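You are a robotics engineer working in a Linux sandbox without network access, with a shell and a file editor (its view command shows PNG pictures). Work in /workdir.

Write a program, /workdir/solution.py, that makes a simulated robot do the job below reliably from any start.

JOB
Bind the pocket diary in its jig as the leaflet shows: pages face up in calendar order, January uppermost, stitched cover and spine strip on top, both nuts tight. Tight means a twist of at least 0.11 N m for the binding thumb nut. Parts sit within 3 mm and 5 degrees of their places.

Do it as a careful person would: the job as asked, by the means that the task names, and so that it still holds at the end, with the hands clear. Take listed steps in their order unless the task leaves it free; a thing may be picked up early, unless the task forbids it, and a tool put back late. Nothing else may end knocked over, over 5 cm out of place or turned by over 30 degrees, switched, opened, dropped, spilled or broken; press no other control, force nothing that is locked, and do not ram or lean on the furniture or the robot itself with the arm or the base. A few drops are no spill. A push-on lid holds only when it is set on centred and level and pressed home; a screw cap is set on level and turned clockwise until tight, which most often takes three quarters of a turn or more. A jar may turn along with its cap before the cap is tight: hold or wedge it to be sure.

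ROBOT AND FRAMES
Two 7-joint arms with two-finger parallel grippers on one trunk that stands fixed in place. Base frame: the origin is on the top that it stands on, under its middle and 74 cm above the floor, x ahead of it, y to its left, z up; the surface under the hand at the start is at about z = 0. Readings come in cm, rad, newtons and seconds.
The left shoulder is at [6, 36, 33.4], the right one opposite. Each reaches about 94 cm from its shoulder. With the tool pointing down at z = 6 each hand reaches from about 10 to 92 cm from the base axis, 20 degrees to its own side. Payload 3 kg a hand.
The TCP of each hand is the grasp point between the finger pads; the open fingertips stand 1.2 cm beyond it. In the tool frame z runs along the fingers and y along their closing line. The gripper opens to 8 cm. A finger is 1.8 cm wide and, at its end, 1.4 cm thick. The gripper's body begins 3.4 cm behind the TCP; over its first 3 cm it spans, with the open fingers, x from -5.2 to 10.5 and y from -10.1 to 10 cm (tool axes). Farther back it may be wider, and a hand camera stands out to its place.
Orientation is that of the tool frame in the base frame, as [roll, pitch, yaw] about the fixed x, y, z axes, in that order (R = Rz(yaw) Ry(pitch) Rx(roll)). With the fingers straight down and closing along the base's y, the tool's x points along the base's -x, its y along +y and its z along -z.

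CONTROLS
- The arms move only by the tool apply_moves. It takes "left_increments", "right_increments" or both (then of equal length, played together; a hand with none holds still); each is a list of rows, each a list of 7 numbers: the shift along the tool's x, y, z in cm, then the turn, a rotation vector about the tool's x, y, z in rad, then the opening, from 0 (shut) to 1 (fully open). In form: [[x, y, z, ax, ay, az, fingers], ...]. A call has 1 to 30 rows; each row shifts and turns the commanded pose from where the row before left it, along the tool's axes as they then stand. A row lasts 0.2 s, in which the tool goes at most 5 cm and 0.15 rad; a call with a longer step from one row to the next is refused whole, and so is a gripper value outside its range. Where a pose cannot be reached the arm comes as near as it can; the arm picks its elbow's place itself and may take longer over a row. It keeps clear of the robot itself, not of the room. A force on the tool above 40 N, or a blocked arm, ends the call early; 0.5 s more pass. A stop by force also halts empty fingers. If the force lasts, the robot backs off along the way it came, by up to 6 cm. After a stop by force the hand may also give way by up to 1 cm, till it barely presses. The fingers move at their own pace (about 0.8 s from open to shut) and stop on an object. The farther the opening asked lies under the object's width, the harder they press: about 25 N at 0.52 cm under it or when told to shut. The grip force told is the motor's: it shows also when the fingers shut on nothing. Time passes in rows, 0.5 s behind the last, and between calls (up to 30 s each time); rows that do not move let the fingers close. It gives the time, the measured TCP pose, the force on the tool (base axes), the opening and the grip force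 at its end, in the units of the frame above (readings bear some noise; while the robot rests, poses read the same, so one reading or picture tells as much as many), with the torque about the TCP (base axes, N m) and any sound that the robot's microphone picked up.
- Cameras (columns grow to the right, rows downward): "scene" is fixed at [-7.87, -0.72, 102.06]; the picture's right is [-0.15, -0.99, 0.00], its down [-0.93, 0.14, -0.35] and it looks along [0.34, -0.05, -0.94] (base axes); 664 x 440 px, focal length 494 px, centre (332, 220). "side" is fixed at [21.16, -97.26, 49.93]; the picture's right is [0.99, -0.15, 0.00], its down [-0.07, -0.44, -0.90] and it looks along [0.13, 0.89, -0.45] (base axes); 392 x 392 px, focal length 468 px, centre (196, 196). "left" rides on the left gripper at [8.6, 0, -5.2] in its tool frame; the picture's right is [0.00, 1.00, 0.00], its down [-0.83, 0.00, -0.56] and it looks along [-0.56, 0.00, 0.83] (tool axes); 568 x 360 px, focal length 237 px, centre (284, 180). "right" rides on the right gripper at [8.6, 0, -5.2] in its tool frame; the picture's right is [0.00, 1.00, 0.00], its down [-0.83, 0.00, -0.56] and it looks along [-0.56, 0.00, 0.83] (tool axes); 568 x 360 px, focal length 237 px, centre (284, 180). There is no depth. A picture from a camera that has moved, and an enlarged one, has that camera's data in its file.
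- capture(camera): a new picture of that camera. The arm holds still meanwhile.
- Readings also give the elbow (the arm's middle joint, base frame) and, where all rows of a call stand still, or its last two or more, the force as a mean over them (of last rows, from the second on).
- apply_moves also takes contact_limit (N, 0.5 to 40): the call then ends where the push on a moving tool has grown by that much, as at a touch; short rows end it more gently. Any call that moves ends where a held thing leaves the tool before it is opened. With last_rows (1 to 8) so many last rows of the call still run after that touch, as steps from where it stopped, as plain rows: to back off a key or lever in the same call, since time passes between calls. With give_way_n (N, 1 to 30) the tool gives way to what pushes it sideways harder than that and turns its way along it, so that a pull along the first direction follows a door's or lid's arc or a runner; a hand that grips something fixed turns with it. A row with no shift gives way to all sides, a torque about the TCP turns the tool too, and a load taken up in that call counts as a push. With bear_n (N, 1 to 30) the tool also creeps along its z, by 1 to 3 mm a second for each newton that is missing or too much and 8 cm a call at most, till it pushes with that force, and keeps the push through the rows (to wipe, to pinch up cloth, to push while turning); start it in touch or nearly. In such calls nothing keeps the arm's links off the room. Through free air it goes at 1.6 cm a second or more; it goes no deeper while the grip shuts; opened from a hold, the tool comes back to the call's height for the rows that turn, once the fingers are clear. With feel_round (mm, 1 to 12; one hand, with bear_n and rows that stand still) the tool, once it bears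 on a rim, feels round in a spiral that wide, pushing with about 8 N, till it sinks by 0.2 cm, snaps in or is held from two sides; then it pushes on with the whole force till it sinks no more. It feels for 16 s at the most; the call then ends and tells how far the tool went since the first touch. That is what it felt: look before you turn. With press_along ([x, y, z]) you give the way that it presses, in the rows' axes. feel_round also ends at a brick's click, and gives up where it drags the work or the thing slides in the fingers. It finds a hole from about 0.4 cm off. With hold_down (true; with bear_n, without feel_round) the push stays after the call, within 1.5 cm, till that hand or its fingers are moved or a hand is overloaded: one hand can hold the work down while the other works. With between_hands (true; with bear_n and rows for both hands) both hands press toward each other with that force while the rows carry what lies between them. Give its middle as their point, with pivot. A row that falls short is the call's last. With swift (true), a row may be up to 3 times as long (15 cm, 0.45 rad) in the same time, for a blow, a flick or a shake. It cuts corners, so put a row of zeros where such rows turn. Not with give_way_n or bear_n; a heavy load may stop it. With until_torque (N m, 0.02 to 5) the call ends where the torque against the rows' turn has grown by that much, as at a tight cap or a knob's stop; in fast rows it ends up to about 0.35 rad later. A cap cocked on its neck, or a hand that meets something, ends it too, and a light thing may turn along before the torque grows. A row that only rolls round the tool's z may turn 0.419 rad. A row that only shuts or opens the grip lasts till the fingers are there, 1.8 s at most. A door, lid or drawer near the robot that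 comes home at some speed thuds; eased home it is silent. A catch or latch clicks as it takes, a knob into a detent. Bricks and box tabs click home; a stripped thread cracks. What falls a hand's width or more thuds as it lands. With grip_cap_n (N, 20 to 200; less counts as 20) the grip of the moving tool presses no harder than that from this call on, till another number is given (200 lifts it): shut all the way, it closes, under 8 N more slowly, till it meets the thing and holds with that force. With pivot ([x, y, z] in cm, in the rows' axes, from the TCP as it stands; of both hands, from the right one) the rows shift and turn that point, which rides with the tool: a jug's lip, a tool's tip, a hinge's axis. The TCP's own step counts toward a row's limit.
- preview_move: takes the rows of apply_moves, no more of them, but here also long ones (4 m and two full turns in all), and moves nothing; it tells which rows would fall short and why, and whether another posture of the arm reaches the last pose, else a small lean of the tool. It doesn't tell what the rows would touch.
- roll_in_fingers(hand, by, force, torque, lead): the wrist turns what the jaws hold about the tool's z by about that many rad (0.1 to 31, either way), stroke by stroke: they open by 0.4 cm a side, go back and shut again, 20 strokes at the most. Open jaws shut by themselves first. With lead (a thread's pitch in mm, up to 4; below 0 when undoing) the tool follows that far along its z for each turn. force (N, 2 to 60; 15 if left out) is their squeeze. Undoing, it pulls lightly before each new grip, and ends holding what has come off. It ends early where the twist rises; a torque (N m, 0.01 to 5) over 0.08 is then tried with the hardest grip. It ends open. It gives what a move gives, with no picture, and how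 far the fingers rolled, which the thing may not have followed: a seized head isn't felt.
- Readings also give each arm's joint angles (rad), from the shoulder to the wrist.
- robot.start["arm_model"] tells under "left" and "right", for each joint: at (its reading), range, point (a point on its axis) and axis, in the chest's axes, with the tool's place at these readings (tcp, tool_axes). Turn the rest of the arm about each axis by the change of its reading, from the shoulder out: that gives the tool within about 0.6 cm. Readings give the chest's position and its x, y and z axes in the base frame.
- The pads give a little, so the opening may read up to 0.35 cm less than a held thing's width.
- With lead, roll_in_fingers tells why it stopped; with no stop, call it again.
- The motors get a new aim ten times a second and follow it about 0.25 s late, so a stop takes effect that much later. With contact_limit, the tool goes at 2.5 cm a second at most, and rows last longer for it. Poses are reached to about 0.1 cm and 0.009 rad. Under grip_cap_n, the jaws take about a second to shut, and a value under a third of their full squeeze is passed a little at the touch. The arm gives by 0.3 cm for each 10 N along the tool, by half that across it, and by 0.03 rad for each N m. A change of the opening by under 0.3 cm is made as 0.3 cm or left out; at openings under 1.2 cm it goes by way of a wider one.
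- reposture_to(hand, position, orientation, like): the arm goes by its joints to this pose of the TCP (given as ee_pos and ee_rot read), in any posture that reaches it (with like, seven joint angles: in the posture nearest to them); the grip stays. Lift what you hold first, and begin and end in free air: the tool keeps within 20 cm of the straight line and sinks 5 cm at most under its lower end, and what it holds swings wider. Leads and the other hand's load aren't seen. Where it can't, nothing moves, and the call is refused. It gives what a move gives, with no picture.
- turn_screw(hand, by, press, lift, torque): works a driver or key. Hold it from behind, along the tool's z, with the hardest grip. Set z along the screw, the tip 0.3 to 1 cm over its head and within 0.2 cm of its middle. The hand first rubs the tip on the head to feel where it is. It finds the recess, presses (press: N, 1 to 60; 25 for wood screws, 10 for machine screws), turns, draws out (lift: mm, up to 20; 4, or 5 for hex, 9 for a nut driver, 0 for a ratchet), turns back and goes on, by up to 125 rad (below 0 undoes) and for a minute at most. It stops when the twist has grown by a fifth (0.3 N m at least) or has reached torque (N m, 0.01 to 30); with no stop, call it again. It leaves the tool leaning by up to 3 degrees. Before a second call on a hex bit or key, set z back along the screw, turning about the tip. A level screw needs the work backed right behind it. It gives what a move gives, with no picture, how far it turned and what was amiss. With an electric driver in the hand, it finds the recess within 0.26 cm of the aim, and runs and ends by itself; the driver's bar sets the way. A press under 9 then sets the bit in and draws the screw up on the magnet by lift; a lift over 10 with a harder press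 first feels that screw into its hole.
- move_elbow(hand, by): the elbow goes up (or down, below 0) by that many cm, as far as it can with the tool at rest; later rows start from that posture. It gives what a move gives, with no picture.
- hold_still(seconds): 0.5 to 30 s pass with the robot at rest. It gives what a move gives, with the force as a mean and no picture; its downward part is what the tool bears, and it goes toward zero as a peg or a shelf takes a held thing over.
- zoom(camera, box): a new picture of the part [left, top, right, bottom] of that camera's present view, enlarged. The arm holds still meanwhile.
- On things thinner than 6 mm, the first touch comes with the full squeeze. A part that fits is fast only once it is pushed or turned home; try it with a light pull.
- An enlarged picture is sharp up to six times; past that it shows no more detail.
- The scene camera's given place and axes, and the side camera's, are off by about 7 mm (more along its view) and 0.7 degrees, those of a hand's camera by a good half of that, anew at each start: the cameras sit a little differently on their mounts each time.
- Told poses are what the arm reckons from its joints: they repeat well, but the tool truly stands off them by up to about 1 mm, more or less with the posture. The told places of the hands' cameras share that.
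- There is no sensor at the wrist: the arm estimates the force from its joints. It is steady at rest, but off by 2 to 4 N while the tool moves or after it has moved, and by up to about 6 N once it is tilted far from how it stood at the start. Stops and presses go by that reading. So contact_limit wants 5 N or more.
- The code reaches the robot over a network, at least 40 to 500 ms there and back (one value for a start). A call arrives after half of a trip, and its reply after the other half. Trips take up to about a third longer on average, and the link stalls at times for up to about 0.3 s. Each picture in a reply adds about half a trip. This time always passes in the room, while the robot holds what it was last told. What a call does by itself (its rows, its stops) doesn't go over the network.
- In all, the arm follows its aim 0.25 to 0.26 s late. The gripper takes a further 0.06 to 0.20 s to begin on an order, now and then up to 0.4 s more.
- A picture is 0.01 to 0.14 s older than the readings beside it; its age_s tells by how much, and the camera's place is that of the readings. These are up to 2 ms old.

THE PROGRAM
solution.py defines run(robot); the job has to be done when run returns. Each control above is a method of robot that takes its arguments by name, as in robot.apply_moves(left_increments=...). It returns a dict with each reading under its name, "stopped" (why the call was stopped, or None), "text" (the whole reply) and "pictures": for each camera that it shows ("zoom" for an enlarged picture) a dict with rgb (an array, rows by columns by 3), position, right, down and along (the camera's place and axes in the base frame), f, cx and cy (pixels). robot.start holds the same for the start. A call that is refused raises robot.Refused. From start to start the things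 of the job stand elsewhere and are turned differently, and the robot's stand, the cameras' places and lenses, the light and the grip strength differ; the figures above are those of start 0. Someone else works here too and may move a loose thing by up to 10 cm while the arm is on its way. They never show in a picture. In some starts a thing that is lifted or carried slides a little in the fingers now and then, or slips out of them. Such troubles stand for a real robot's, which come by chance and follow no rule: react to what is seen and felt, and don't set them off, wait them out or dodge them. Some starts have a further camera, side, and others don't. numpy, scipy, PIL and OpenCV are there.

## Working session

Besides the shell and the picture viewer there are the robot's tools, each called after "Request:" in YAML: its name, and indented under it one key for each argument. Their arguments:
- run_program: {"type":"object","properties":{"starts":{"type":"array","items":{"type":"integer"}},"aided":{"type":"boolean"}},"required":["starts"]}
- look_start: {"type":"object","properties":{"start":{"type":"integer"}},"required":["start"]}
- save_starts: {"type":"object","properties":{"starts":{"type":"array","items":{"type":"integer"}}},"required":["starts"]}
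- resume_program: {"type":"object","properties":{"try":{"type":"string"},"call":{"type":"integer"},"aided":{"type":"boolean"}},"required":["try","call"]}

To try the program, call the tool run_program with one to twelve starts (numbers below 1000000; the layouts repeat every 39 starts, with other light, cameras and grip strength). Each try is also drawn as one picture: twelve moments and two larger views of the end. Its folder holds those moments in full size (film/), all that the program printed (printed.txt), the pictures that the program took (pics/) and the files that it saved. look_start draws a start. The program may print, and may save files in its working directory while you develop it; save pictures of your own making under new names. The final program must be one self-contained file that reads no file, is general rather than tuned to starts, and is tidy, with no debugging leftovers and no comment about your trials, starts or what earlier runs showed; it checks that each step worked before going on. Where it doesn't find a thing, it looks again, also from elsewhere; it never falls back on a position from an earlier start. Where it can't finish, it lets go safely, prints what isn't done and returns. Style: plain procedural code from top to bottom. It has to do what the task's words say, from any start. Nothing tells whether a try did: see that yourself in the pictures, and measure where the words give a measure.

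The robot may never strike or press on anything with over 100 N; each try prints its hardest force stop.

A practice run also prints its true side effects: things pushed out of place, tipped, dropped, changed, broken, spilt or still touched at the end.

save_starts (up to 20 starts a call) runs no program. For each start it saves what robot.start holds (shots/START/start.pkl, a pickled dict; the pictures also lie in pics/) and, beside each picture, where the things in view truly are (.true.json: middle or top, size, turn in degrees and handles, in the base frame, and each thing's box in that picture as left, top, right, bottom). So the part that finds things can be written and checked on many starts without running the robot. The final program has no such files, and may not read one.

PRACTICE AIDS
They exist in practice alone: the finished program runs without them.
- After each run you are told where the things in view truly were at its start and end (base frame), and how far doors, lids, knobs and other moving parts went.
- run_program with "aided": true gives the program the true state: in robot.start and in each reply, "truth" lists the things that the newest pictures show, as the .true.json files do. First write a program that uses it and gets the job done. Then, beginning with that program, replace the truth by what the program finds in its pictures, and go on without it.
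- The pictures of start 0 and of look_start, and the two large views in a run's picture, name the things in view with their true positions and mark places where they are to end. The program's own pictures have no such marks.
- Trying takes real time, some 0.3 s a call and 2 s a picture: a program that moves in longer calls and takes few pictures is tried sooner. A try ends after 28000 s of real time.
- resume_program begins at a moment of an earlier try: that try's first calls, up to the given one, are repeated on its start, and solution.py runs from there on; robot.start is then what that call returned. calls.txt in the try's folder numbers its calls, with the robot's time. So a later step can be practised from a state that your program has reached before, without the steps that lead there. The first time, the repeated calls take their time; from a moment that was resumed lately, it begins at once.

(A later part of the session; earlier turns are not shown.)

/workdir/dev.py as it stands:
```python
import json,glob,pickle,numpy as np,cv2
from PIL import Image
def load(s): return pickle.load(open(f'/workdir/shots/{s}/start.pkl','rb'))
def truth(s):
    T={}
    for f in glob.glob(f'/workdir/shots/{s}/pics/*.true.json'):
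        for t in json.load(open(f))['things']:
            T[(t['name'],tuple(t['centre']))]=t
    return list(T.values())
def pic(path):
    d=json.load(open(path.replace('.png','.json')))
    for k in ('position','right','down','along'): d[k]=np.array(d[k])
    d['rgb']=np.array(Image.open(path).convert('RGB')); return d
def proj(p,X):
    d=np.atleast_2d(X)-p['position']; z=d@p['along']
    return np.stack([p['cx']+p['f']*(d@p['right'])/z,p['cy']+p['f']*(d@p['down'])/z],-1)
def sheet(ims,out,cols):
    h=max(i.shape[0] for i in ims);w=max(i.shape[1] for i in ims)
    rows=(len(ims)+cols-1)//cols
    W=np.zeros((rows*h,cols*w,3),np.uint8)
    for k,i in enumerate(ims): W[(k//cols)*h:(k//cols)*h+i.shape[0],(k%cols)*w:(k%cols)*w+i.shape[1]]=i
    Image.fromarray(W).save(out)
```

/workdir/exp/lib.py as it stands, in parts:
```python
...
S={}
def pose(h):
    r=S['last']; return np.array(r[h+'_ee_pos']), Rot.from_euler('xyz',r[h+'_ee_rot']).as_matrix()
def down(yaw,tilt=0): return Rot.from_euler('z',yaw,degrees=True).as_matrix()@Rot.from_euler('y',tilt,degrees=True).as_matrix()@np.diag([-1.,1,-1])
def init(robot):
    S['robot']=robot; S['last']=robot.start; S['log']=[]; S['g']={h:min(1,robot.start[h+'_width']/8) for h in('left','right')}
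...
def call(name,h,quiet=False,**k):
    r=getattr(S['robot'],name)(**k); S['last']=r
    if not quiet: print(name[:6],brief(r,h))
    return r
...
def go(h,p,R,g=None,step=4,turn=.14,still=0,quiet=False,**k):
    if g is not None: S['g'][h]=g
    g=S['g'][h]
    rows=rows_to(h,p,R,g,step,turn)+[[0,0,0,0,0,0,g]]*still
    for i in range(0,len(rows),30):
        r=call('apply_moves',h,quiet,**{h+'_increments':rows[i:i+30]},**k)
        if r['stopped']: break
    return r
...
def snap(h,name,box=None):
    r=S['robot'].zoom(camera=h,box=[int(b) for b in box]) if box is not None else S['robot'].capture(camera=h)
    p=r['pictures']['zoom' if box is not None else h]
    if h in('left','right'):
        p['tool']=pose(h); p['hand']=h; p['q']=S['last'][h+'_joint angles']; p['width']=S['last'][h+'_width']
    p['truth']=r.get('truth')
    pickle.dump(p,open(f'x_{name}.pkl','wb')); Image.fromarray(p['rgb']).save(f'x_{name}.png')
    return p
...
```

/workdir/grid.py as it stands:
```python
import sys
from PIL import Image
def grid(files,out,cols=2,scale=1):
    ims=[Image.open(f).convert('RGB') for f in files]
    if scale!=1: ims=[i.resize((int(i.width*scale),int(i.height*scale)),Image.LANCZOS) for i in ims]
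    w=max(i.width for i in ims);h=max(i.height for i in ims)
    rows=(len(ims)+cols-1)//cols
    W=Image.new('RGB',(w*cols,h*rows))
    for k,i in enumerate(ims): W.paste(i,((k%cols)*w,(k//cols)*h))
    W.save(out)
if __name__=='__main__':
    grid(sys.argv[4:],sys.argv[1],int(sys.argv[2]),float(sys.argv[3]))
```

```bash
cd /workdir/runs/006_start0; sed "s/another posture of the arm reaches the last pose/POST/; s/ it does with the tool turned by//; s/rad about the base axes//; s/the robot's body/body/; s/ and 0.0 rad//; s/ T=.*gf=[0-9.]*//" printed.txt | head -105 | cut -c1-150
```

```text
repost t=2.7 left p=[29.97 66.06 34.02] e=[ 2.0e-02 -1.7e-01  5.0e+01] F=[0.3, 0.1, -0.3] [] 
[-0.897, -0.513, -0.002, 2.56, 0.0, 1.091, -0.024] [0.83, 29.51, 65.0]
[ 8.63 -0.07 -5.32] [1.0000e-04 1.0001e+00 1.2000e-03] [-0.5622 -0.001   0.827 ]
hold_s t=4.5 left p=[30.02 66.04 34.01] e=[ 0.09 -0.11 50.  ] F=[0.3, 0.3, -0.2] [] 
[ 8.64 -0.03 -5.31] [-3.0e-04  1.0e+00  2.3e-03] [-0.5629 -0.0021  0.8265]
hold_s t=6.4 left p=[30.02 66.04 34.01] e=[ 0.09 -0.11 50.  ] F=[0.5, 0.3, -0.3] [] 
repost t=8.9 right p=[ 29.97 -66.05  34.  ] e=[ -0.09   0.   -49.82] F=[0.4, -0.3, 1.3] [] 
[-0.892, -0.511, -0.003, 2.559, -0.003, 1.093, -0.024] [0.81, -29.61, 65.01]
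[ 8.65 -0.04 -5.23] [ 1.e-03  1.e+00 -8.e-04] [-0.5638  0.0013  0.8259]
hold_s t=10.8 right p=[ 30.01 -66.03  34.  ] e=[ -0.09   0.   -49.82] F=[0.4, -0.4, 1.3] [] 
[ 8.66 -0.08 -5.23] [ 1.4e-03  1.0e+00 -8.0e-04] [-0.5638  0.0014  0.8259]
hold_s t=12.7 right p=[ 30.01 -66.03  34.  ] e=[ -0.09   0.   -49.82] F=[0.4, -0.3, 1.3] [] 
0 16 0 r 4: joint 4 at its end (1 is at the shoulder); by 10.4 cm; NOPOST)
0 16 45 r 4: joint 4 at its end (1 is at the shoulder); by 10.4 cm; NOPOST; [-0.192, 0.192, 0.0] rad about the bas
0 16 90 r 4: joint 4 at its end (1 is at the shoulder); by 10.4 cm; NOPOST)
0 16 135 r 4: meet body; by 10.4 cm; POST)
0 16 180 r 4: meet body; by 11.9 cm; POST)
0 16 -45 r 4: joint 4 at its end (1 is at the shoulder); by 10.4 cm; NOPOST; [-0.192, 0.192, 0.0] rad about the bas
0 16 -90 r 4: joint 4 at its end (1 is at the shoulder); by 10.4 cm; NOPOST)
0 16 -135 r 4: joint 4 at its end (1 is at the shoulder); by 10.4 cm; NOPOST; [-0.192, 0.192, 0.0] rad about the bas
0 19 0 r 4: meet body; by 7.5 cm; NOPOST; [0.0, 0.262, 0.0] )
0 19 45 r 4: meet body; by 7.5 cm; POST)
0 19 90 r 4: meet body; by 7.5 cm; NOPOST; [0.0, 0.262, 0.0] )
0 19 135 r 4: meet body; by 7.5 cm; POST)
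0 19 180 r 4: joint 4, 7 at its end (1 is at the shoulder); by 9.6 cm; POST)
0 19 -45 r 4: meet body; by 7.5 cm; POST)
0 19 -90 r 4: meet body; by 7.5 cm; NOPOST; [0.0, 0.262, 0.0] )
0 19 -135 r 4: meet body; by 7.5 cm; POST)
0 22 0 r 4: joint 4 at its end (1 is at the shoulder); by 4.3 cm; POST)
0 22 45 r 4: joint 4 at its end (1 is at the shoulder); by 4.3 cm; POST)
0 22 90 r 4: joint 4 at its end (1 is at the shoulder); by 4.3 cm; POST)
0 22 135 r 4: joint 4 at its end (1 is at the shoulder); by 4.3 cm; POST)
0 22 180 r 4: meet body; by 5.9 cm; POST)
0 22 -45 r 4: joint 4 at its end (1 is at the shoulder); by 4.3 cm; POST)
0 22 -90 r 4: joint 4 at its end (1 is at the shoulder); by 4.3 cm; POST)
0 22 -135 r 4: joint 4 at its end (1 is at the shoulder); by 4.3 cm; POST)
0 25 0 r 4: meet body; by 1.4 cm; POST)
0 25 45 r 4: meet body; by 1.4 cm; POST)
0 25 90 r 4: meet body; by 1.4 cm; POST)
0 25 135 r 4: meet body; by 1.4 cm; POST)
0 25 180 r 4: meet body; by 3.3 cm; POST)
0 25 -45 r 4: meet body; by 1.4 cm; POST)
0 25 -90 r 4: meet body; by 1.4 cm; POST)
0 25 -135 r 4: meet body; by 1.4 cm; POST)
-80 16 0 r 4: joint 4 at its end (1 is at the shoulder); by 10.0 cm; NOPOST; [0.524, 0.087, 0.0] rad about the base
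-80 16 45 r 4: joint 4 at its end (1 is at the shoulder); by 10.1 cm; NOPOST; [0.157, 0.209, 0.0] rad about the base
-80 16 90 r 4: joint 4 at its end (1 is at the shoulder); by 10.0 cm; NOPOST; [0.524, 0.087, 0.0] rad about the base
-80 16 135 r 4: joint 4 at its end (1 is at the shoulder); by 10.1 cm; NOPOST; [0.157, 0.209, 0.0] rad about the base
-80 16 180 r 4: meet body; by 12.0 cm; POST)
-80 16 -45 r 4: joint 4 at its end (1 is at the shoulder); by 10.1 cm; NOPOST; [0.157, 0.209, 0.0] rad about the base
-80 16 -90 r 4: joint 4 at its end (1 is at the shoulder); by 10.0 cm; NOPOST; [0.524, 0.087, 0.0] rad about the base
-80 16 -135 r 4: joint 4 at its end (1 is at the shoulder); by 10.5 cm; NOPOST; [0.209, -0.157, 0.0] rad about the bas
-80 19 0 r 4: joint 4 at its end (1 is at the shoulder); by 7.1 cm; NOPOST; [0.157, 0.209, 0.0] rad about the base 
-80 19 45 r 4: joint 4 at its end (1 is at the shoulder); by 7.1 cm; POST)
-80 19 90 r 4: joint 4 at its end (1 is at the shoulder); by 7.1 cm; NOPOST; [0.157, 0.209, 0.0] rad about the base 
-80 19 135 r 4: joint 4 at its end (1 is at the shoulder); by 7.1 cm; POST)
-80 19 180 r 4: meet body; by 9.1 cm; POST)
-80 19 -45 r 4: joint 4 at its end (1 is at the shoulder); by 7.1 cm; POST)
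-80 19 -90 r 4: joint 4 at its end (1 is at the shoulder); by 7.1 cm; NOPOST; [0.262, 0.052, 0.0] rad about the base 
-80 19 -135 r 4: joint 4 at its end (1 is at the shoulder); by 7.6 cm; POST)
-80 22 0 r 4: joint 4 at its end (1 is at the shoulder); by 4.0 cm; POST)
-80 22 45 r 4: joint 4 at its end (1 is at the shoulder); by 4.0 cm; POST)
-80 22 90 r 4: joint 4 at its end (1 is at the shoulder); by 4.0 cm; POST)
-80 22 135 r 4: joint 4 at its end (1 is at the shoulder); by 4.0 cm; POST)
-80 22 180 r 4: meet body; by 6.0 cm; POST)
-80 22 -45 r 4: joint 4 at its end (1 is at the shoulder); by 4.0 cm; POST)
-80 22 -90 r 4: joint 4 at its end (1 is at the shoulder); by 4.0 cm; POST)
-80 22 -135 r 4: joint 4 at its end (1 is at the shoulder); by 4.4 cm; POST)
-80 25 0 r 4: joint 4 at its end (1 is at the shoulder); by 1.0 cm; POST)
-80 25 45 r 4: joint 4 at its end (1 is at the shoulder); by 1.0 cm; POST)
-80 25 90 r 4: joint 4 at its end (1 is at the shoulder); by 1.0 cm; POST)
-80 25 135 r 4: joint 4 at its end (1 is at the shoulder); by 1.0 cm; POST)
-80 25 180 r 4: meet body; by 3.0 cm; POST)
-80 25 -45 r 4: joint 4 at its end (1 is at the shoulder); by 1.0 cm; POST)
-80 25 -90 r 4: joint 4 at its end (1 is at the shoulder); by 1.0 cm; POST)
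-80 25 -135 r 4: joint 4 at its end (1 is at the shoulder); by 1.0 cm; POST)
[22, -38.6] 0 r 4: meet the other arm; by 10.7 cm; NOPOST)
[22, -38.6] -45 r 4: meet the other arm; by 10.7 cm; NOPOST; [-0.367, 0.367, 0.0] )
[22, -38.6] -90 r 4: meet the other arm; by 10.7 cm; NOPOST)
[22, -38.6] -135 r 4: meet the other arm; by 10.9 cm; NOPOST; [-0.367, 0.367, 0.0] )
[22, -38.6] -180 r 4: meet the other arm; by 10.9 cm; POST)
[22, -36] 0 r 4: meet the other arm; by 8.4 cm; NOPOST)
[22, -36] -45 r 4: meet the other arm; by 8.4 cm; NOPOST; [-0.192, 0.192, 0.0] )
[22, -36] -90 r 4: meet the other arm; by 8.6 cm; NOPOST)
[22, -36] -135 r 4: meet the other arm; by 8.6 cm; NOPOST; [-0.192, 0.192, 0.0] )
[22, -36] -180 r 4: meet the other arm; by 8.6 cm; POST)
[17, -34] 0 r 4: meet the other arm; by 9.9 cm; NOPOST)
[17, -34] -45 r 4: meet the other arm; by 9.9 cm; NOPOST)
[17, -34] -90 r 4: meet the other arm; by 9.9 cm; NOPOST)
[17, -34] -135 r 4: meet the other arm; by 9.9 cm; NOPOST)
[17, -34] -180 r 4: meet the other arm; by 9.7 cm; NOPOST)
[24, -40] 0 r 4: meet the other arm; by 10.9 cm; NOPOST)
[24, -40] -45 r 4: meet the other arm; by 10.9 cm; NOPOST; [-0.367, 0.367, 0.0] )
[24, -40] -90 r 4: meet the other arm; by 10.9 cm; NOPOST)
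[24, -40] -135 r 4: meet the other arm; by 11.1 cm; NOPOST; [-0.524, 0.0, 0.0] )
[24, -40] -180 r 4: meet the other arm; by 11.1 cm; POST)
[23, -45] 0 r 4: meet the other arm; by 16.0 cm; NOPOST)
[23, -45] -45 r 4: meet the other arm; by 16.0 cm; NOPOST)
[23, -45] -90 r 4: meet the other arm; by 16.0 cm; NOPOST)
[23, -45] -135 r 4: meet the other arm; by 16.0 cm; NOPOST)
[23, -45] -180 r 4: meet the other arm; by 16.1 cm; NOPOST)
[2, -21] 0 r 4: meet the other arm; by 6.6 cm; NOPOST)
[2, -21] -45 r 5: meet body; by 7.9 cm; NOPOST)
[2, -21] -90 r 5: meet body; by 9.0 cm; NOPOST; [-0.192, -0.192, 0.0] )
[2, -21] -135 r 4: meet body; by 2.1 cm; NOPOST)
```

View /workdir/runs/006_start0/x_scene.png

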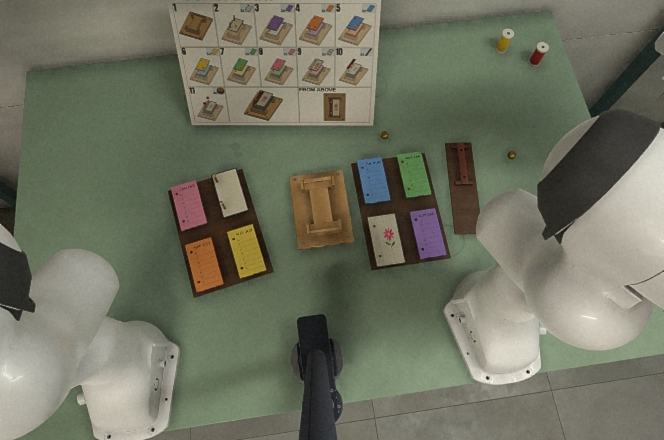

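```bash
cd /workdir; python3 - <<'E'
from dev import *
ims=[]
def rect(p,z,x0,x1,y0,y1,s=10):
    ys,xs=np.meshgrid(np.arange(y1,y0,-1/s),np.arange(x1,x0,-1/s))
    uv=proj(p,np.stack([xs.ravel(),ys.ravel(),np.full(xs.size,z)],1)).reshape(*xs.shape,2).astype(np.float32)-.5
    im=cv2.remap(p['rgb'],uv,None,cv2.INTER_CUBIC)
    im=(255*(im/255.)**.6).astype(np.uint8)
    for x in range(x0,x1,10): cv2.line(im,(0,(x1-x)*s),(9999,(x1-x)*s),(255,255,0),1)
    for y in range(y0,y1,10): cv2.line(im,((y1-y)*s,0),((y1-y)*s,9999),(255,255,0),1)
    return im
for s in (0,6,29):
    p=load(s)['pictures']['scene']; print(p['position']); ims.append(rect(p,0,-20,20,-50,10,10))
ims.append(cv2.resize(load(16)['pictures']['side']['rgb'],(400,400)))
ims.append(cv2.resize(load(28)['pictures']['side']['rgb'],(400,400)))
ims.append(cv2.resize(load(10)['pictures']['side']['rgb'],(400,400)))
sheet(ims,'view/a.png',3)
E
```

```text
[ -7.87  -0.72 102.06]
[ 28.22   7.24 107.84]
[ 45.81 -50.55 110.28]
```

View /workdir/view/a.png

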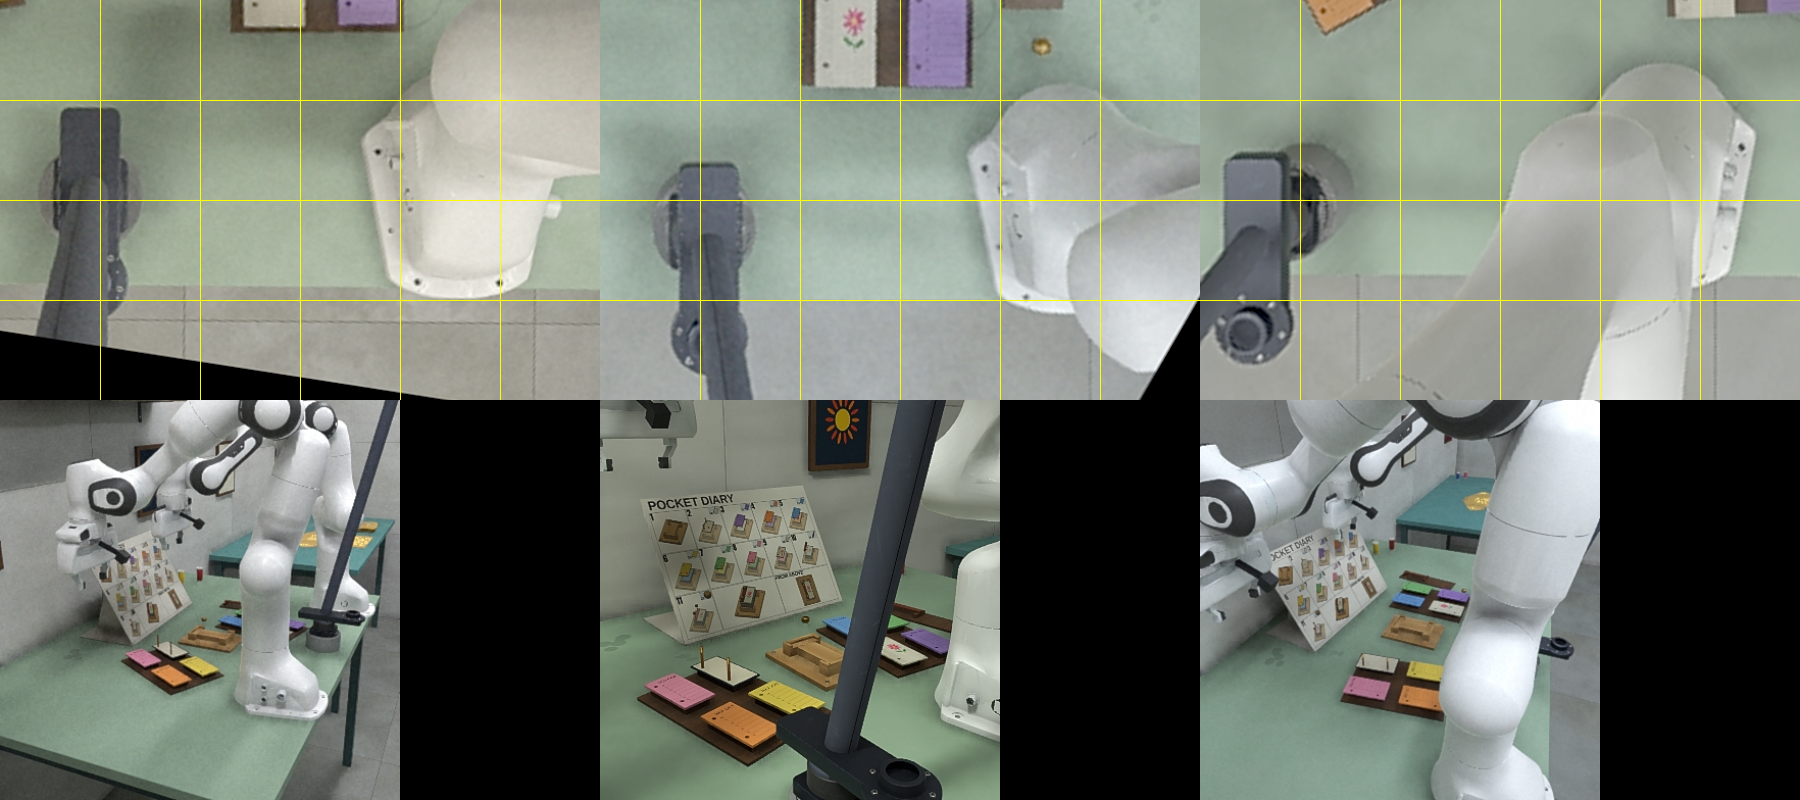

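```bash
cd /workdir; cat > exp/kin.py <<'E'
ARM={}
def frame(p,R=np.eye(3)):
    T=np.eye(4); T[:3,:3]=R; T[:3,3]=p; return T
def build_arm(start,hand):
    m=start['arm_model'][hand]
    P=np.array(m['point'])+start['chest position']; A=np.array(m['axis']); A/=np.linalg.norm(A,axis=1)[:,None]
    tool=frame(np.array(m['tcp'])+start['chest position'],Rot.from_matrix(np.array(m['tool_axes']).T).as_matrix())
    sh,el,wr=P[1],P[3],P[4]; up=(P[2]-sh)/np.linalg.norm(P[2]-sh); fore=A[4]*np.sign(A[4]@(wr-el)); foot=sh*[1,1,0]
    balls=[(0,foot+[0,0,4],7.5),(0,foot+[-7,0,4],9)]+[(0,foot+[0,0,z],6.2) for z in(13,20,27)]
    balls+=[(1,sh+k*A[1],6.3) for k in(-6.5,0,6.5)]+[(2,sh+k*up,6) for k in(10,17,24)]
    balls+=[(3,el+k*A[3],6) for k in(-5.5,0,5.5)]+[(4,wr-k*fore,6) for k in(33,26,19)]
    balls+=[(5,wr-11*fore+k*A[5],4.5) for k in(-4.5,4.5)]+[(5,wr+k*A[5],5.2) for k in(-5,5)]
    balls+=[(7,(tool@[x,y,z,1])[:3],r) for x,y,z,r in[(0,0,-26,4.6),(0,0,-20,4.8),(0,0,-14,4.6),(0,-7,-6.5,3.6),(0,0,-6.5,3.6),(0,7,-6.5,3.6),(8.3,0,-5.8,2.5),(0,0,-1,2)]]
    ARM[hand]=dict(at=np.array(m['at']),lim=np.array(m['range']).T,P=P,A=A,tool=tool,link=np.array([b[0] for b in balls]),C=np.array([b[1] for b in balls]),r=np.array([b[2] for b in balls]))
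def links(hand,Q):
    a=ARM[hand]; Q=np.atleast_2d(Q); F=[np.tile(np.eye(4),(len(Q),1,1))]
    for j in range(7):
        M=F[0].copy(); M[:,:3,:3]=Rot.from_rotvec(np.outer(Q[:,j]-a['at'][j],a['A'][j])).as_matrix(); M[:,:3,3]=a['P'][j]-M[:,:3,:3]@a['P'][j]
        F.append(F[-1]@M)
    return np.stack(F,1)
def ik(hand,T,Q,steps=40):
    a=ARM[hand]; Q=np.array(Q,float); lo,hi=a['lim']
    for _ in range(steps):
        F=links(hand,Q); tool=F[:,7]@a['tool']
        e=np.c_[T[...,:3,3]-tool[:,:3,3],25*Rot.from_matrix(T[...,:3,:3]@tool[:,:3,:3].transpose(0,2,1),assume_valid=True).as_rotvec()]
        ax=np.einsum('njab,jb->nja',F[:,:7,:3,:3],a['A']); pt=np.einsum('njab,jb->nja',F[:,:7,:3,:3],a['P'])+F[:,:7,:3,3]
        J=np.concatenate([np.cross(ax,tool[:,None,:3,3]-pt),25*ax],2)
        for _ in range(2):
            dq=(J@np.linalg.solve(J.transpose(0,2,1)@J+2*np.eye(6),e[...,None]))[...,0]
            J=J*~(((Q<=lo+.021)&(dq<0))|((Q>=hi-.021)&(dq>0)))[...,None]
        Q=np.clip(Q+dq/np.maximum(1,np.abs(dq).max(1,keepdims=True)/.5),lo+.02,hi-.02)
    return Q,np.linalg.norm(e,axis=1)<.1
def balls(hand,Q):
    a=ARM[hand]; F=links(hand,Q)[:,a['link']]
    return np.einsum('nkab,kb->nka',F[...,:3,:3],a['C'])+F[...,:3,3]
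MAST=np.array([[0,0,3,5],[0,0,8,4]]+[[x,0,12,3] for x in(4.5,0,-5,-10)]+[[-.18*(z-12),0,z,2.5] for z in range(16,100,5)])
def clearance(hand,Q,other_q):
    a=ARM[hand]; C=balls(hand,Q); oh='left' if hand=='right' else 'right'
    def gap(X,r,Y,s): return (np.linalg.norm(X[:,:,None]-Y[...,None,:,:],axis=-1)-r[:,None]-s).min((1,2))
    far=a['link']>=5; near=a['link']<=2; mv=a['link']>=2
    return np.minimum.reduce([gap(C[:,far],a['r'][far],C[:,near],a['r'][near]),gap(C[:,mv],a['r'][mv],balls(oh,other_q)[0],ARM[oh]['r']),gap(C[:,mv],a['r'][mv],MAST[:,:3],MAST[:,3])])
def postures(hand,T,other_q,n=150):
    lo,hi=ARM[hand]['lim']; Q,ok=ik(hand,T,np.random.default_rng(0).uniform(lo,hi,(n,7)))
    Q=Q[ok]
    if not len(Q): return Q,np.array([]),np.array([])
    return Q,clearance(hand,Q,other_q),np.minimum(Q-lo,hi-Q).min(1)
E
cat > g5.py <<'E'
from dev import *
import time,re
exec(open('exp/lib.py').read()); exec(open('exp/kin.py').read())
import scipy; print(scipy.__version__, cv2.__version__, np.__version__)
d=load(0)
for h in('left','right'): build_arm(d,h)
park=[-0.897, -0.513, -0.002, 2.56, 0.0, 1.091, -0.024]
print((links('left',park)[0,7]@ARM['left']['tool']).round(3))
t0=time.time()
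for l in open('runs/006_start0/printed.txt'):
    m=re.match(r'(-?\d+) (\d+) (-?\d+) ',l); m2=re.match(r'\[(.*?), (.*?)\] (-?\d+) ',l)
    if m and m[1]=='0':
        az,rad,yaw=map(int,m.groups()); h='right'; T=frame([6+rad,-36,1.4],down(yaw))
    elif m2: h='left'; T=frame([float(m2[1]),float(m2[2]),1.4],down(int(m2[3])))
    else: continue
    Q,c,mg=postures(h,T,park)
    ok='another' in l or 'OK' in l
    k=np.argmax(np.minimum(c,mg*20)) if len(Q) else 0
    print(l[:16].split('r')[0],ok,len(Q),'%.1f %.2f'%(c[k],mg[k]) if len(Q) else '', end=' | ')
print(time.time()-t0)
E
python3 g5.py
```

```text
1.16.1 4.12.0 2.3.5
[[-6.4100e-01 -7.6700e-01  3.0000e-03  2.9950e+01]
 [-7.6700e-01  6.4100e-01  2.0000e-03  6.6098e+01]
 [-4.0000e-03 -1.0000e-03 -1.0000e+00  3.4048e+01]
 [ 0.0000e+00  0.0000e+00  0.0000e+00  1.0000e+00]]Traceback (most recent call last):
  File "/workdir/g5.py", line 16, in <module>
    Q,c,mg=postures(h,T,park)
           ~~~~~~~~^^^^^^^^^^
  File "<string>", line 43, in postures
  File "<string>", line 25, in ik
  File "scipy/spatial/transform/_rotation.pyx", line 1014, in scipy.spatial.transform._rotation.Rotation.from_matrix
TypeError: from_matrix() got an unexpected keyword argument 'assume_valid'
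```

```bash
cd /workdir; python3 - <<'E'
s=open('exp/kin.py').read()
s=s.replace("25*Rot.from_matrix(T[...,:3,:3]@tool[:,:3,:3].transpose(0,2,1),assume_valid=True).as_rotvec()]","12.5*np.cross(tool[:,:3,:3],T[...,:3,:3],axis=-2).sum(-1)]")
s=s.replace("return Q,np.linalg.norm(e,axis=1)<.1","return Q,(np.linalg.norm(e,axis=1)<.1)&(np.abs(tool-T).max((1,2))<.2)")
open('exp/kin.py','w').write(s)
E
python3 g5.py
```

```text
1.16.1 4.12.0 2.3.5
[[-6.4100e-01 -7.6700e-01  3.0000e-03  2.9950e+01]
 [-7.6700e-01  6.4100e-01  2.0000e-03  6.6098e+01]
 [-4.0000e-03 -1.0000e-03 -1.0000e+00  3.4048e+01]
 [ 0.0000e+00  0.0000e+00  0.0000e+00  1.0000e+00]]
0 16 0  False 74 -1.7 0.02 | 0 16 45  False 71 1.6 0.09 | 0 16 90  False 84 -1.3 0.02 | 0 16 135  True 65 1.6 0.12 | 0 16 180  True 74 5.1 0.15 | 0 16 -45  False 66 1.6 0.14 | 0 16 -90  False 71 -1.3 0.02 | 0 16 -135  False 79 1.6 0.12 | 0 19 0  False 73 1.2 0.07 | 0 19 45  True 69 4.3 0.21 | 0 19 90  False 78 1.5 0.09 | 0 19 135  True 67 4.3 0.21 | 0 19 180  True 76 8.0 0.21 | 0 19 -45  True 55 4.3 0.22 | 0 19 -90  False 70 1.5 0.10 | 0 19 -135  True 77 4.3 0.22 | 0 22 0  True 82 4.1 0.24 | 0 22 45  True 79 7.1 0.30 | 0 22 90  True 92 4.4 0.23 | 0 22 135  True 93 7.1 0.29 | 0 22 180  True 78 11.0 0.30 | 0 22 -45  True 89 7.1 0.30 | 0 22 -90  True 73 4.4 0.25 | 0 22 -135  True 86 7.1 0.29 | 0 25 0  True 86 7.0 0.36 | 0 25 45  True 83 9.9 0.32 | 0 25 90  True 94 7.3 0.36 | 0 25 135  True 94 9.9 0.37 | 0 25 180  True 84 14.0 0.37 | 0 25 -45  True 89 9.9 0.38 | 0 25 -90  True 81 7.3 0.37 | 0 25 -135  True 90 9.9 0.35 | [22, -38.6] 0  False 63 -1.3 0.02 | [22, -38.6] -45  False 68 1.1 0.49 | [22, -38.6] -90  False 67 -1.0 0.48 | [22, -38.6] -135 False 65 0.8 0.49 | [22, -38.6] -180 True 59 2.5 0.14 | [22, -36] 0  False 65 -1.7 0.68 | [22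, -36] -45  False 71 1.6 0.21 | [22, -36] -90  False 68 -1.3 0.54 | [22, -36] -135  False 61 1.6 0.09 | [22, -36] -180  True 62 2.2 0.22 | [17, -34] 0  False 64 -5.4 0.68 | [17, -34] -45  False 70 -3.3 0.66 | [17, -34] -90  False 70 -5.2 0.04 | [17, -34] -135  False 66 -2.2 0.74 | [17, -34] -180  False 61 -2.2 0.25 | [24, -40] 0  False 59 1.0 0.19 | [24, -40] -45  False 63 2.7 0.15 | [24, -40] -90  False 67 1.2 0.42 | [24, -40] -135  False 65 2.5 0.15 | [24, -40] -180  True 59 2.9 0.15 | [23, -45] 0  False 0  | [23, -45] -45  False 0  | [23, -45] -90  False 0  | [23, -45] -135  False 0  | [23, -45] -180  False 0  | [2, -21] 0  False 62 -3.2 0.03 | [2, -21] -45  False 74 -1.6 0.09 | [2, -21] -90  False 75 3.2 0.75 | [2, -21] -135  False 75 -0.3 0.50 | [2, -21] -180  False 61 -3.2 0.42 | [8, -2] 0  False 72 -4.3 0.02 | [8, -2] -45  False 102 -2.3 0.02 | [8, -2] -90  False 103 -5.4 0.34 | [8, -2] -135  False 83 -3.4 0.32 | [8, -2] -180  False 88 -2.3 0.46 | [5, -20] 0  False 57 -1.2 0.02 | [5, -20] -45  False 74 -0.8 0.20 | [5, -20] -90 OK
 True 73 3.8 0.31 | [5, -20] -135  False 73 1.3 0.21 | [5, -20] -180  False 61 -1.2 0.20 | [6, -13] 0  True 57 0.2 0.02 | [6, -13] -45 OK
 True 77 0.7 0.70 | [6, -13] -90 OK
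 True 75 1.2 0.07 | [6, -13] -135 OK True 71 0.5 0.12 | [6, -13] -180 OK True 61 0.8 0.75 | [11, -24] 0  False 62 -3.0 0.02 | [11, -24] -45  False 76 -3.0 0.09 | [11, -24] -90  False 74 -0.9 1.02 | [11, -24] -135  False 72 -0.9 0.36 | [11, -24] -180  False 67 -3.0 0.46 | [28, -40] 0  True 69 4.5 0.27 | [28, -40] -45  True 77 4.6 0.25 | [28, -40] -90  True 79 4.6 0.24 | [28, -40] -135  True 80 4.6 0.23 | [28, -40] -180  True 78 4.5 0.29 | 4.465505361557007
```

```bash
cd /workdir; cat > exp/e4.py <<'E'
import re
def chain(h,poses):
    p0,R0=pose(h); rows=[]
    for p,R in poses:
        p=np.array(p,float); rows.append([float(v) for v in list(R0.T@(p-p0))+list(Rot.from_matrix(R0.T@R).as_rotvec())+[1]]); p0,R0=p,R
    return S['robot'].preview_move(**{h+'_increments':rows})['text'][:190]
def rep(h,p,R,like):
    try:
        r=call('reposture_to',h,hand=h,position=[float(v) for v in p],orientation=[float(v) for v in Rot.from_matrix(R).as_euler('xyz')],like=[float(v) for v in like])
        print('   like',np.round(like,2),'got',r[h+'_joint angles']); return True
    except S['robot'].Refused as e: print('refused',e); return False
def run(robot):
    init(robot)
    for h in('left','right'): build_arm(robot.start,h)
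    PARK=[-.9,-.5,0,2.56,0,1.1,0]
    rep('right',[30,-66,34],down(-50),PARK)
    h='left'
    go(h,[35,10,22],down(0)); go(h,[35,-10,14],down(0))
    p=robot.start['pictures']['side']
    d=np.array([35,-10,20])-p['position']; u,v=196+p['f']*np.array([d@p['right'],d@p['down']])/(d@p['along'])
    snap('side','s1',[u-65,v-65,u+65,v+65])
    go(h,[35,-10,14],down(-90)); snap('side','s2',[u-65,v-65,u+65,v+65])
    go(h,[35,10,22],down(0))
    rep('left',[30,66,34],down(50),PARK)
    h='right'
    for X,yaw in(([22,-36],180),([24,-40],180),([24,-49],0),([10,-56],100),([28,-34],0)):
        R=down(yaw)
        Q,c,mg=postures(h,frame([*X,1.4],R),PARK)
        Q2,ok=ik(h,frame([*X,14],R),Q); lo,hi=ARM[h]['lim']
        sc=np.where(ok,np.minimum(np.minimum(c,clearance(h,Q2,PARK))-2,20*np.minimum(mg,np.minimum(Q2-lo,hi-Q2).min(1))),-9)
        print(X,yaw,np.sort(sc)[::-1][:5].round(1))
        for k in np.argsort(-sc)[:3]:
            if rep(h,[*X,14],R,Q2[k]): break
        print(chain(h,[([*X,3],R),([*X,9],R),([32,-26,9],R),([32,-26,4],R)]))
        print(chain(h,[([*X,3],R),([*X,9],R),([31,-10,9],R),([31,-5,4],R)]))
        go(h,[*X,9],R); print(S['last'][h+'_joint angles'])
        go(h,[*X,14],R); print(S['last'][h+'_joint angles'])
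        snap('side','p%d'%X[0])
        rep('right',[30,-66,34],down(-50),PARK)
    rep(h,[66,0,12],down(0),[.5,.5,0,1.8,0,1.1,.5])
E
cat exp/lib.py exp/kin.py exp/e4.py > solution.py
```

```text
(no output)
```

Request:
run_program:
  starts: [0]
  aided: true

```text
start 0: the program ran to its end; ended at 86 s after 44 calls; force stops 1, the hardest at 44 N; side effects: hw diary leaflet is still touched; picture: runs/007_start0/film.png
truly, at the start (base frame, cm): back cover middle [37.4, 14.1, 4.1], turned -80.0 degrees; purple page block middle [22.3, -26.4, 2.2], turned -89.0 degrees; orange page block middle [22.2, 20.5, 2.2], turned -80.0 degrees; blue page block middle [35.9, -17.2, 2.2], turned -89.0 degrees; yellow page block middle [23.9, 11.6, 2.2], turned -80.0 degrees; green page block middle [36.1, -26.2, 2.2], turned -89.0 degrees; pink page block middle [35.8, 23.0, 2.2], turned -80.0 degrees; stitched front cover middle [22.1, -17.4, 2.2], turned -89.0 degrees; spine strip middle [37.3, -37.5, 1.8], turned -97.0 degrees; binding thumb nut middle [47.4, -21.9, 0.6], turned -172.0 degrees; binding thumb nut middle [38.3, -49.5, 0.6], turned -27.0 degrees; strip rest middle [32.3, -36.9, 0.8], turned -97.0 degrees; leaflet middle [63.0, -0.4, 13.3], turned -98.0 degrees; gathering board middle [29.1, -21.8, 1.0], turned -89.0 degrees; cotton reel middle [67.6, -55.0, 2.8], turned -90.0 degrees; cotton reel middle [62.6, -62.0, 2.8], turned -90.0 degrees
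truly, at the end (base frame, cm): back cover middle [37.4, 14.1, 4.1], turned -80.0 degrees; purple page block middle [22.3, -26.4, 2.2], turned -89.0 degrees; orange page block middle [22.2, 20.5, 2.2], turned -80.0 degrees; blue page block middle [35.9, -17.2, 2.2], turned -89.0 degrees; yellow page block middle [23.9, 11.6, 2.2], turned -80.0 degrees; green page block middle [36.1, -26.2, 2.2], turned -89.0 degrees; pink page block middle [35.8, 23.0, 2.2], turned -80.0 degrees; stitched front cover middle [22.1, -17.4, 2.2], turned -89.0 degrees; spine strip middle [37.3, -37.5, 1.8], turned -97.0 degrees; binding thumb nut middle [47.4, -21.9, 0.6], turned -172.0 degrees; binding thumb nut middle [38.3, -49.5, 0.6], turned -27.0 degrees; leaflet middle [62.6, 5.6, 13.3], turned -98.0 degrees
 arm would meet the robot's body; short by 4.4 cm and 0.0 rad; another posture of the arm reaches the last pose)
apply_ t=63.4 right p=[ 10.03 -56.07   9.02] e=[ 9.0000e-02 -2.9000e-01  1.0007e+02] F=[-0.4, -0.7, 1.3] T=[-0.07, -0.09, 0.17] w=8.0 gf=0.0 [] 
[-0.15, 0.241, -1.468, 2.868, -2.377, -0.346, -0.956]
apply_ t=64.6 right p=[  9.99 -55.98  14.03] e=[-0.32 -0.11 99.79] F=[-0.9, 0.4, 0.4] T=[-0.21, -0.19, -0.13] w=8.0 gf=0.0 [] 
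[0.414, 0.347, -2.025, 2.855, -2.494, -0.541, -0.813]
repost t=69.5 right p=[ 29.98 -65.97  34.07] e=[-2.e-02  0.e+00 -5.e+01] F=[-0.5, -0.7, -0.1] T=[0.11, -0.14, 0.08] w=8.0 gf=0.1 [] 
   like [-0.9  -0.5   0.    2.56  0.    1.1   0.  ] got [-0.894, -0.513, -0.002, 2.559, -0.002, 1.096, -0.021]
[28, -34] 0 [1.3 1.3 1.2 0.4 0.4]
repost t=74.3 right p=[ 27.99 -33.98  14.  ] e=[-0.21  0.17 -0.09] F=[-0.1, -0.3, 0.9] T=[-0.01, -0.08, 0.02] w=8.0 gf=0.1 [] 
   like [ 1.36 -0.18 -1.15  2.76  2.79 -0.48 -2.6 ] got [1.428, -0.199, -1.19, 2.761, 2.738, -0.494, -2.534]
right hand would fall short: row 1 (row 1: joint 1 at its end (1 is at the shoulder); short by 1.7 cm and 0.0 rad; another posture of the arm reaches the last pose)
right hand would fall short: row 1, 3, 4 (row 1: joint 1 at its end (1 is at the shoulder); short by 1.7 cm and 0.0 rad; another posture of the arm reaches the last pose)
apply_ t=76.2 right p=[ 28.   -33.99   9.04] e=[ 0.09 -0.11  0.09] F=[-0.5, -0.8, 1.7] T=[0.06, -0.09, -0.08] w=8.0 gf=0.0 [] 
[2.155, -0.225, -1.852, 2.805, 2.461, -0.344, -2.196]
apply_ t=77.4 right p=[ 28.02 -34.06  13.92] e=[-0.03 -0.23  0.21] F=[-0.2, 0.3, 1.0] T=[0.01, 0.04, -0.03] w=8.0 gf=0.1 [] 
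[1.484, -0.253, -1.216, 2.78, 2.63, -0.504, -2.412]
repost t=82.8 right p=[ 29.95 -66.03  33.98] e=[ -0.21   0.   -50.11] F=[-0.1, -0.5, 1.8] T=[0.12, 0.1, -0.18] w=8.0 gf=0.0 [] 
   like [-0.9  -0.5   0.    2.56  0.    1.1   0.  ] got [-0.894, -0.511, -0.003, 2.559, -0.005, 1.094, -0.017]
repost t=86.2 right p=[68.9  -7.98 17.41] e=[ 1.12  1.09 -4.79] F=[-1.2, 0.2, 4.8] T=[-0.12, 0.07, -0.15] w=8.0 gf=0.0 ['stops so far: 1, the hardest at 44 N', 'stopped (right hand): the force on the tool passed its limit at 44 N (the readings are from after the stop); the commanded pose is now the measured one'] stopped (right hand): the force on the tool passed its limit at 44 N (the readings are from after the stop); the commanded pose is now the measured one
   like [0.5 0.5 0.  1.8 0.  1.1 0.5] got [0.595, 0.611, -0.216, 1.618, 0.187, 0.939, 0.387]
```

```bash
cd /workdir/runs/007_start0; sed "s/another posture of the arm reaches the last pose/POST/; s/the robot's body/body/; s/ and 0.0 rad//; s/ F=.*gf=[0-9.]*//; s/right hand would fall short//; s/(1 is at the shoulder)//" printed.txt | sed -n 8,52p | cut -c1-170; python3 ../../grid.py ../../view/a.png 3 1.2 x_s1.png x_s2.png x_p22.png x_p24.png x_p10.png x_p28.png
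```

```text
   like [-0.9  -0.5   0.    2.56  0.    1.1   0.  ] got [-0.899, -0.511, 0.003, 2.559, 0.002, 1.094, -0.028]
[22, -36] 180 [0. 0. 0. 0. 0.]
repost t=21.5 right p=[ 22.01 -36.03  14.  ] e=[-2.1000e-01 -1.1000e-01  1.7971e+02] [] 
   like [-0.65 -0.27  0.51  2.94 -2.84 -0.45 -0.43] got [-0.698, -0.274, 0.538, 2.944, -2.817, -0.457, -0.466]
: row 1, 2, 3, 4 (row 1: the arm would meet body; short by 8.0 cm; POST)
: row 1, 2, 3, 4 (row 1: the arm would meet body; short by 8.0 cm; POST)
apply_ t=23.4 right p=[ 22.03 -35.97  10.88] e=[ 2.1000e-01  1.7000e-01 -1.7989e+02] ["right hand out of reach, approached as far as the arm can: row 2 (row 2: the arm wo
[-0.796, -0.136, 0.677, 2.941, -2.875, -0.316, -0.379]
apply_ t=24.3 right p=[ 21.95 -36.    14.07] e=[-9.0000e-02 -1.1000e-01 -1.7971e+02] [] 
[-0.719, -0.284, 0.553, 2.948, -2.8, -0.463, -0.497]
repost t=29.6 right p=[ 29.96 -65.95  34.08] e=[ 2.000e-02  0.000e+00 -5.028e+01] [] 
   like [-0.9  -0.5   0.    2.56  0.    1.1   0.  ] got [-0.881, -0.513, -0.014, 2.559, -0.007, 1.098, -0.012]
[24, -40] 180 [0.7 0.6 0.6 0.6 0.6]
repost t=34.4 right p=[ 23.94 -39.97  14.03] e=[-2.0000e-02  0.0000e+00  1.7977e+02] [] 
   like [ 0.72 -0.24 -0.78  2.88  2.76 -0.47  0.3 ] got [0.714, -0.248, -0.773, 2.88, 2.756, -0.469, 0.307]
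: row 1, 2, 3, 4 (row 1: the arm would meet body; short by 8.1 cm; POST)
: row 1, 2, 3, 4 (row 1: the arm would meet body; short by 8.1 cm; POST)
apply_ t=36.1 right p=[ 24.09 -40.03  11.09] e=[-9.0000e-02  1.1000e-01  1.7989e+02] ["right hand out of reach, approached as far as the arm can: row 2 (row 2: the arm wo
[0.927, -0.103, -1.04, 2.862, 2.876, -0.342, 0.14]
apply_ t=37.1 right p=[ 23.92 -40.03  14.  ] e=[   0.21    0.   -179.89] [] 
[0.756, -0.258, -0.799, 2.885, 2.721, -0.475, 0.349]
repost t=42.3 right p=[ 29.94 -66.    34.03] e=[  0.09   0.11 -49.82] [] 
   like [-0.9  -0.5   0.    2.56  0.    1.1   0.  ] got [-0.887, -0.513, -0.01, 2.559, -0.005, 1.096, -0.026]
[24, -49] 0 [0.4 0.4 0.4 0.4 0.4]
repost t=47.8 right p=[ 23.94 -49.    13.92] e=[ 0.09  0.11 -0.21] [] 
   like [ 0.6  -0.15 -1.12  2.75  2.84 -0.48 -3.39] got [0.684, -0.178, -1.183, 2.754, 2.784, -0.485, -3.311]
every row is in reach
: row 3, 4 (row 3: the arm would meet body; short by 31.3 cm; POST)
apply_ t=49.7 right p=[ 24.08 -49.     9.08] e=[0.09 0.   0.21] [] 
[1.525, -0.202, -1.965, 2.779, 2.557, -0.337, -3.033]
apply_ t=51.2 right p=[ 24.   -49.    14.05] e=[ 0.03 -0.34 -0.02] [] 
[0.642, -0.185, -1.138, 2.759, 2.779, -0.483, -3.309]
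repost t=57.3 right p=[ 30.   -66.02  33.97] e=[  0.09   0.06 -50.23] [] 
   like [-0.9  -0.5   0.    2.56  0.    1.1   0.  ] got [-0.906, -0.51, 0.009, 2.559, 0.007, 1.096, -0.026]
[10, -56] 100 [0.5 0.5 0.5 0.5 0.4]
repost t=61.7 right p=[  9.96 -55.94  13.97] e=[  0.21   0.17 100.07] [] 
   like [ 0.39  0.37 -2.01  2.86 -2.46 -0.55 -0.86] got [0.387, 0.391, -2.011, 2.873, -2.431, -0.553, -0.89]
: row 2, 3, 4 (row 2: the arm would meet body; short by 4.4 cm; POST)
: row 2, 3, 4 (row 2: the arm would meet body; short by 4.4 cm; POST)
apply_ t=63.4 right p=[ 10.03 -56.07   9.02] e=[ 9.0000e-02 -2.9000e-01  1.0007e+02] [] 
[-0.15, 0.241, -1.468, 2.868, -2.377, -0.346, -0.956]
apply_ t=64.6 right p=[  9.99 -55.98  14.03] e=[-0.32 -0.11 99.79] [] 
[0.414, 0.347, -2.025, 2.855, -2.494, -0.541, -0.813]
repost t=69.5 right p=[ 29.98 -65.97  34.07] e=[-2.e-02  0.e+00 -5.e+01] [] 
   like [-0.9  -0.5   0.    2.56  0.    1.1   0.  ] got [-0.894, -0.513, -0.002, 2.559, -0.002, 1.096, -0.021]
```

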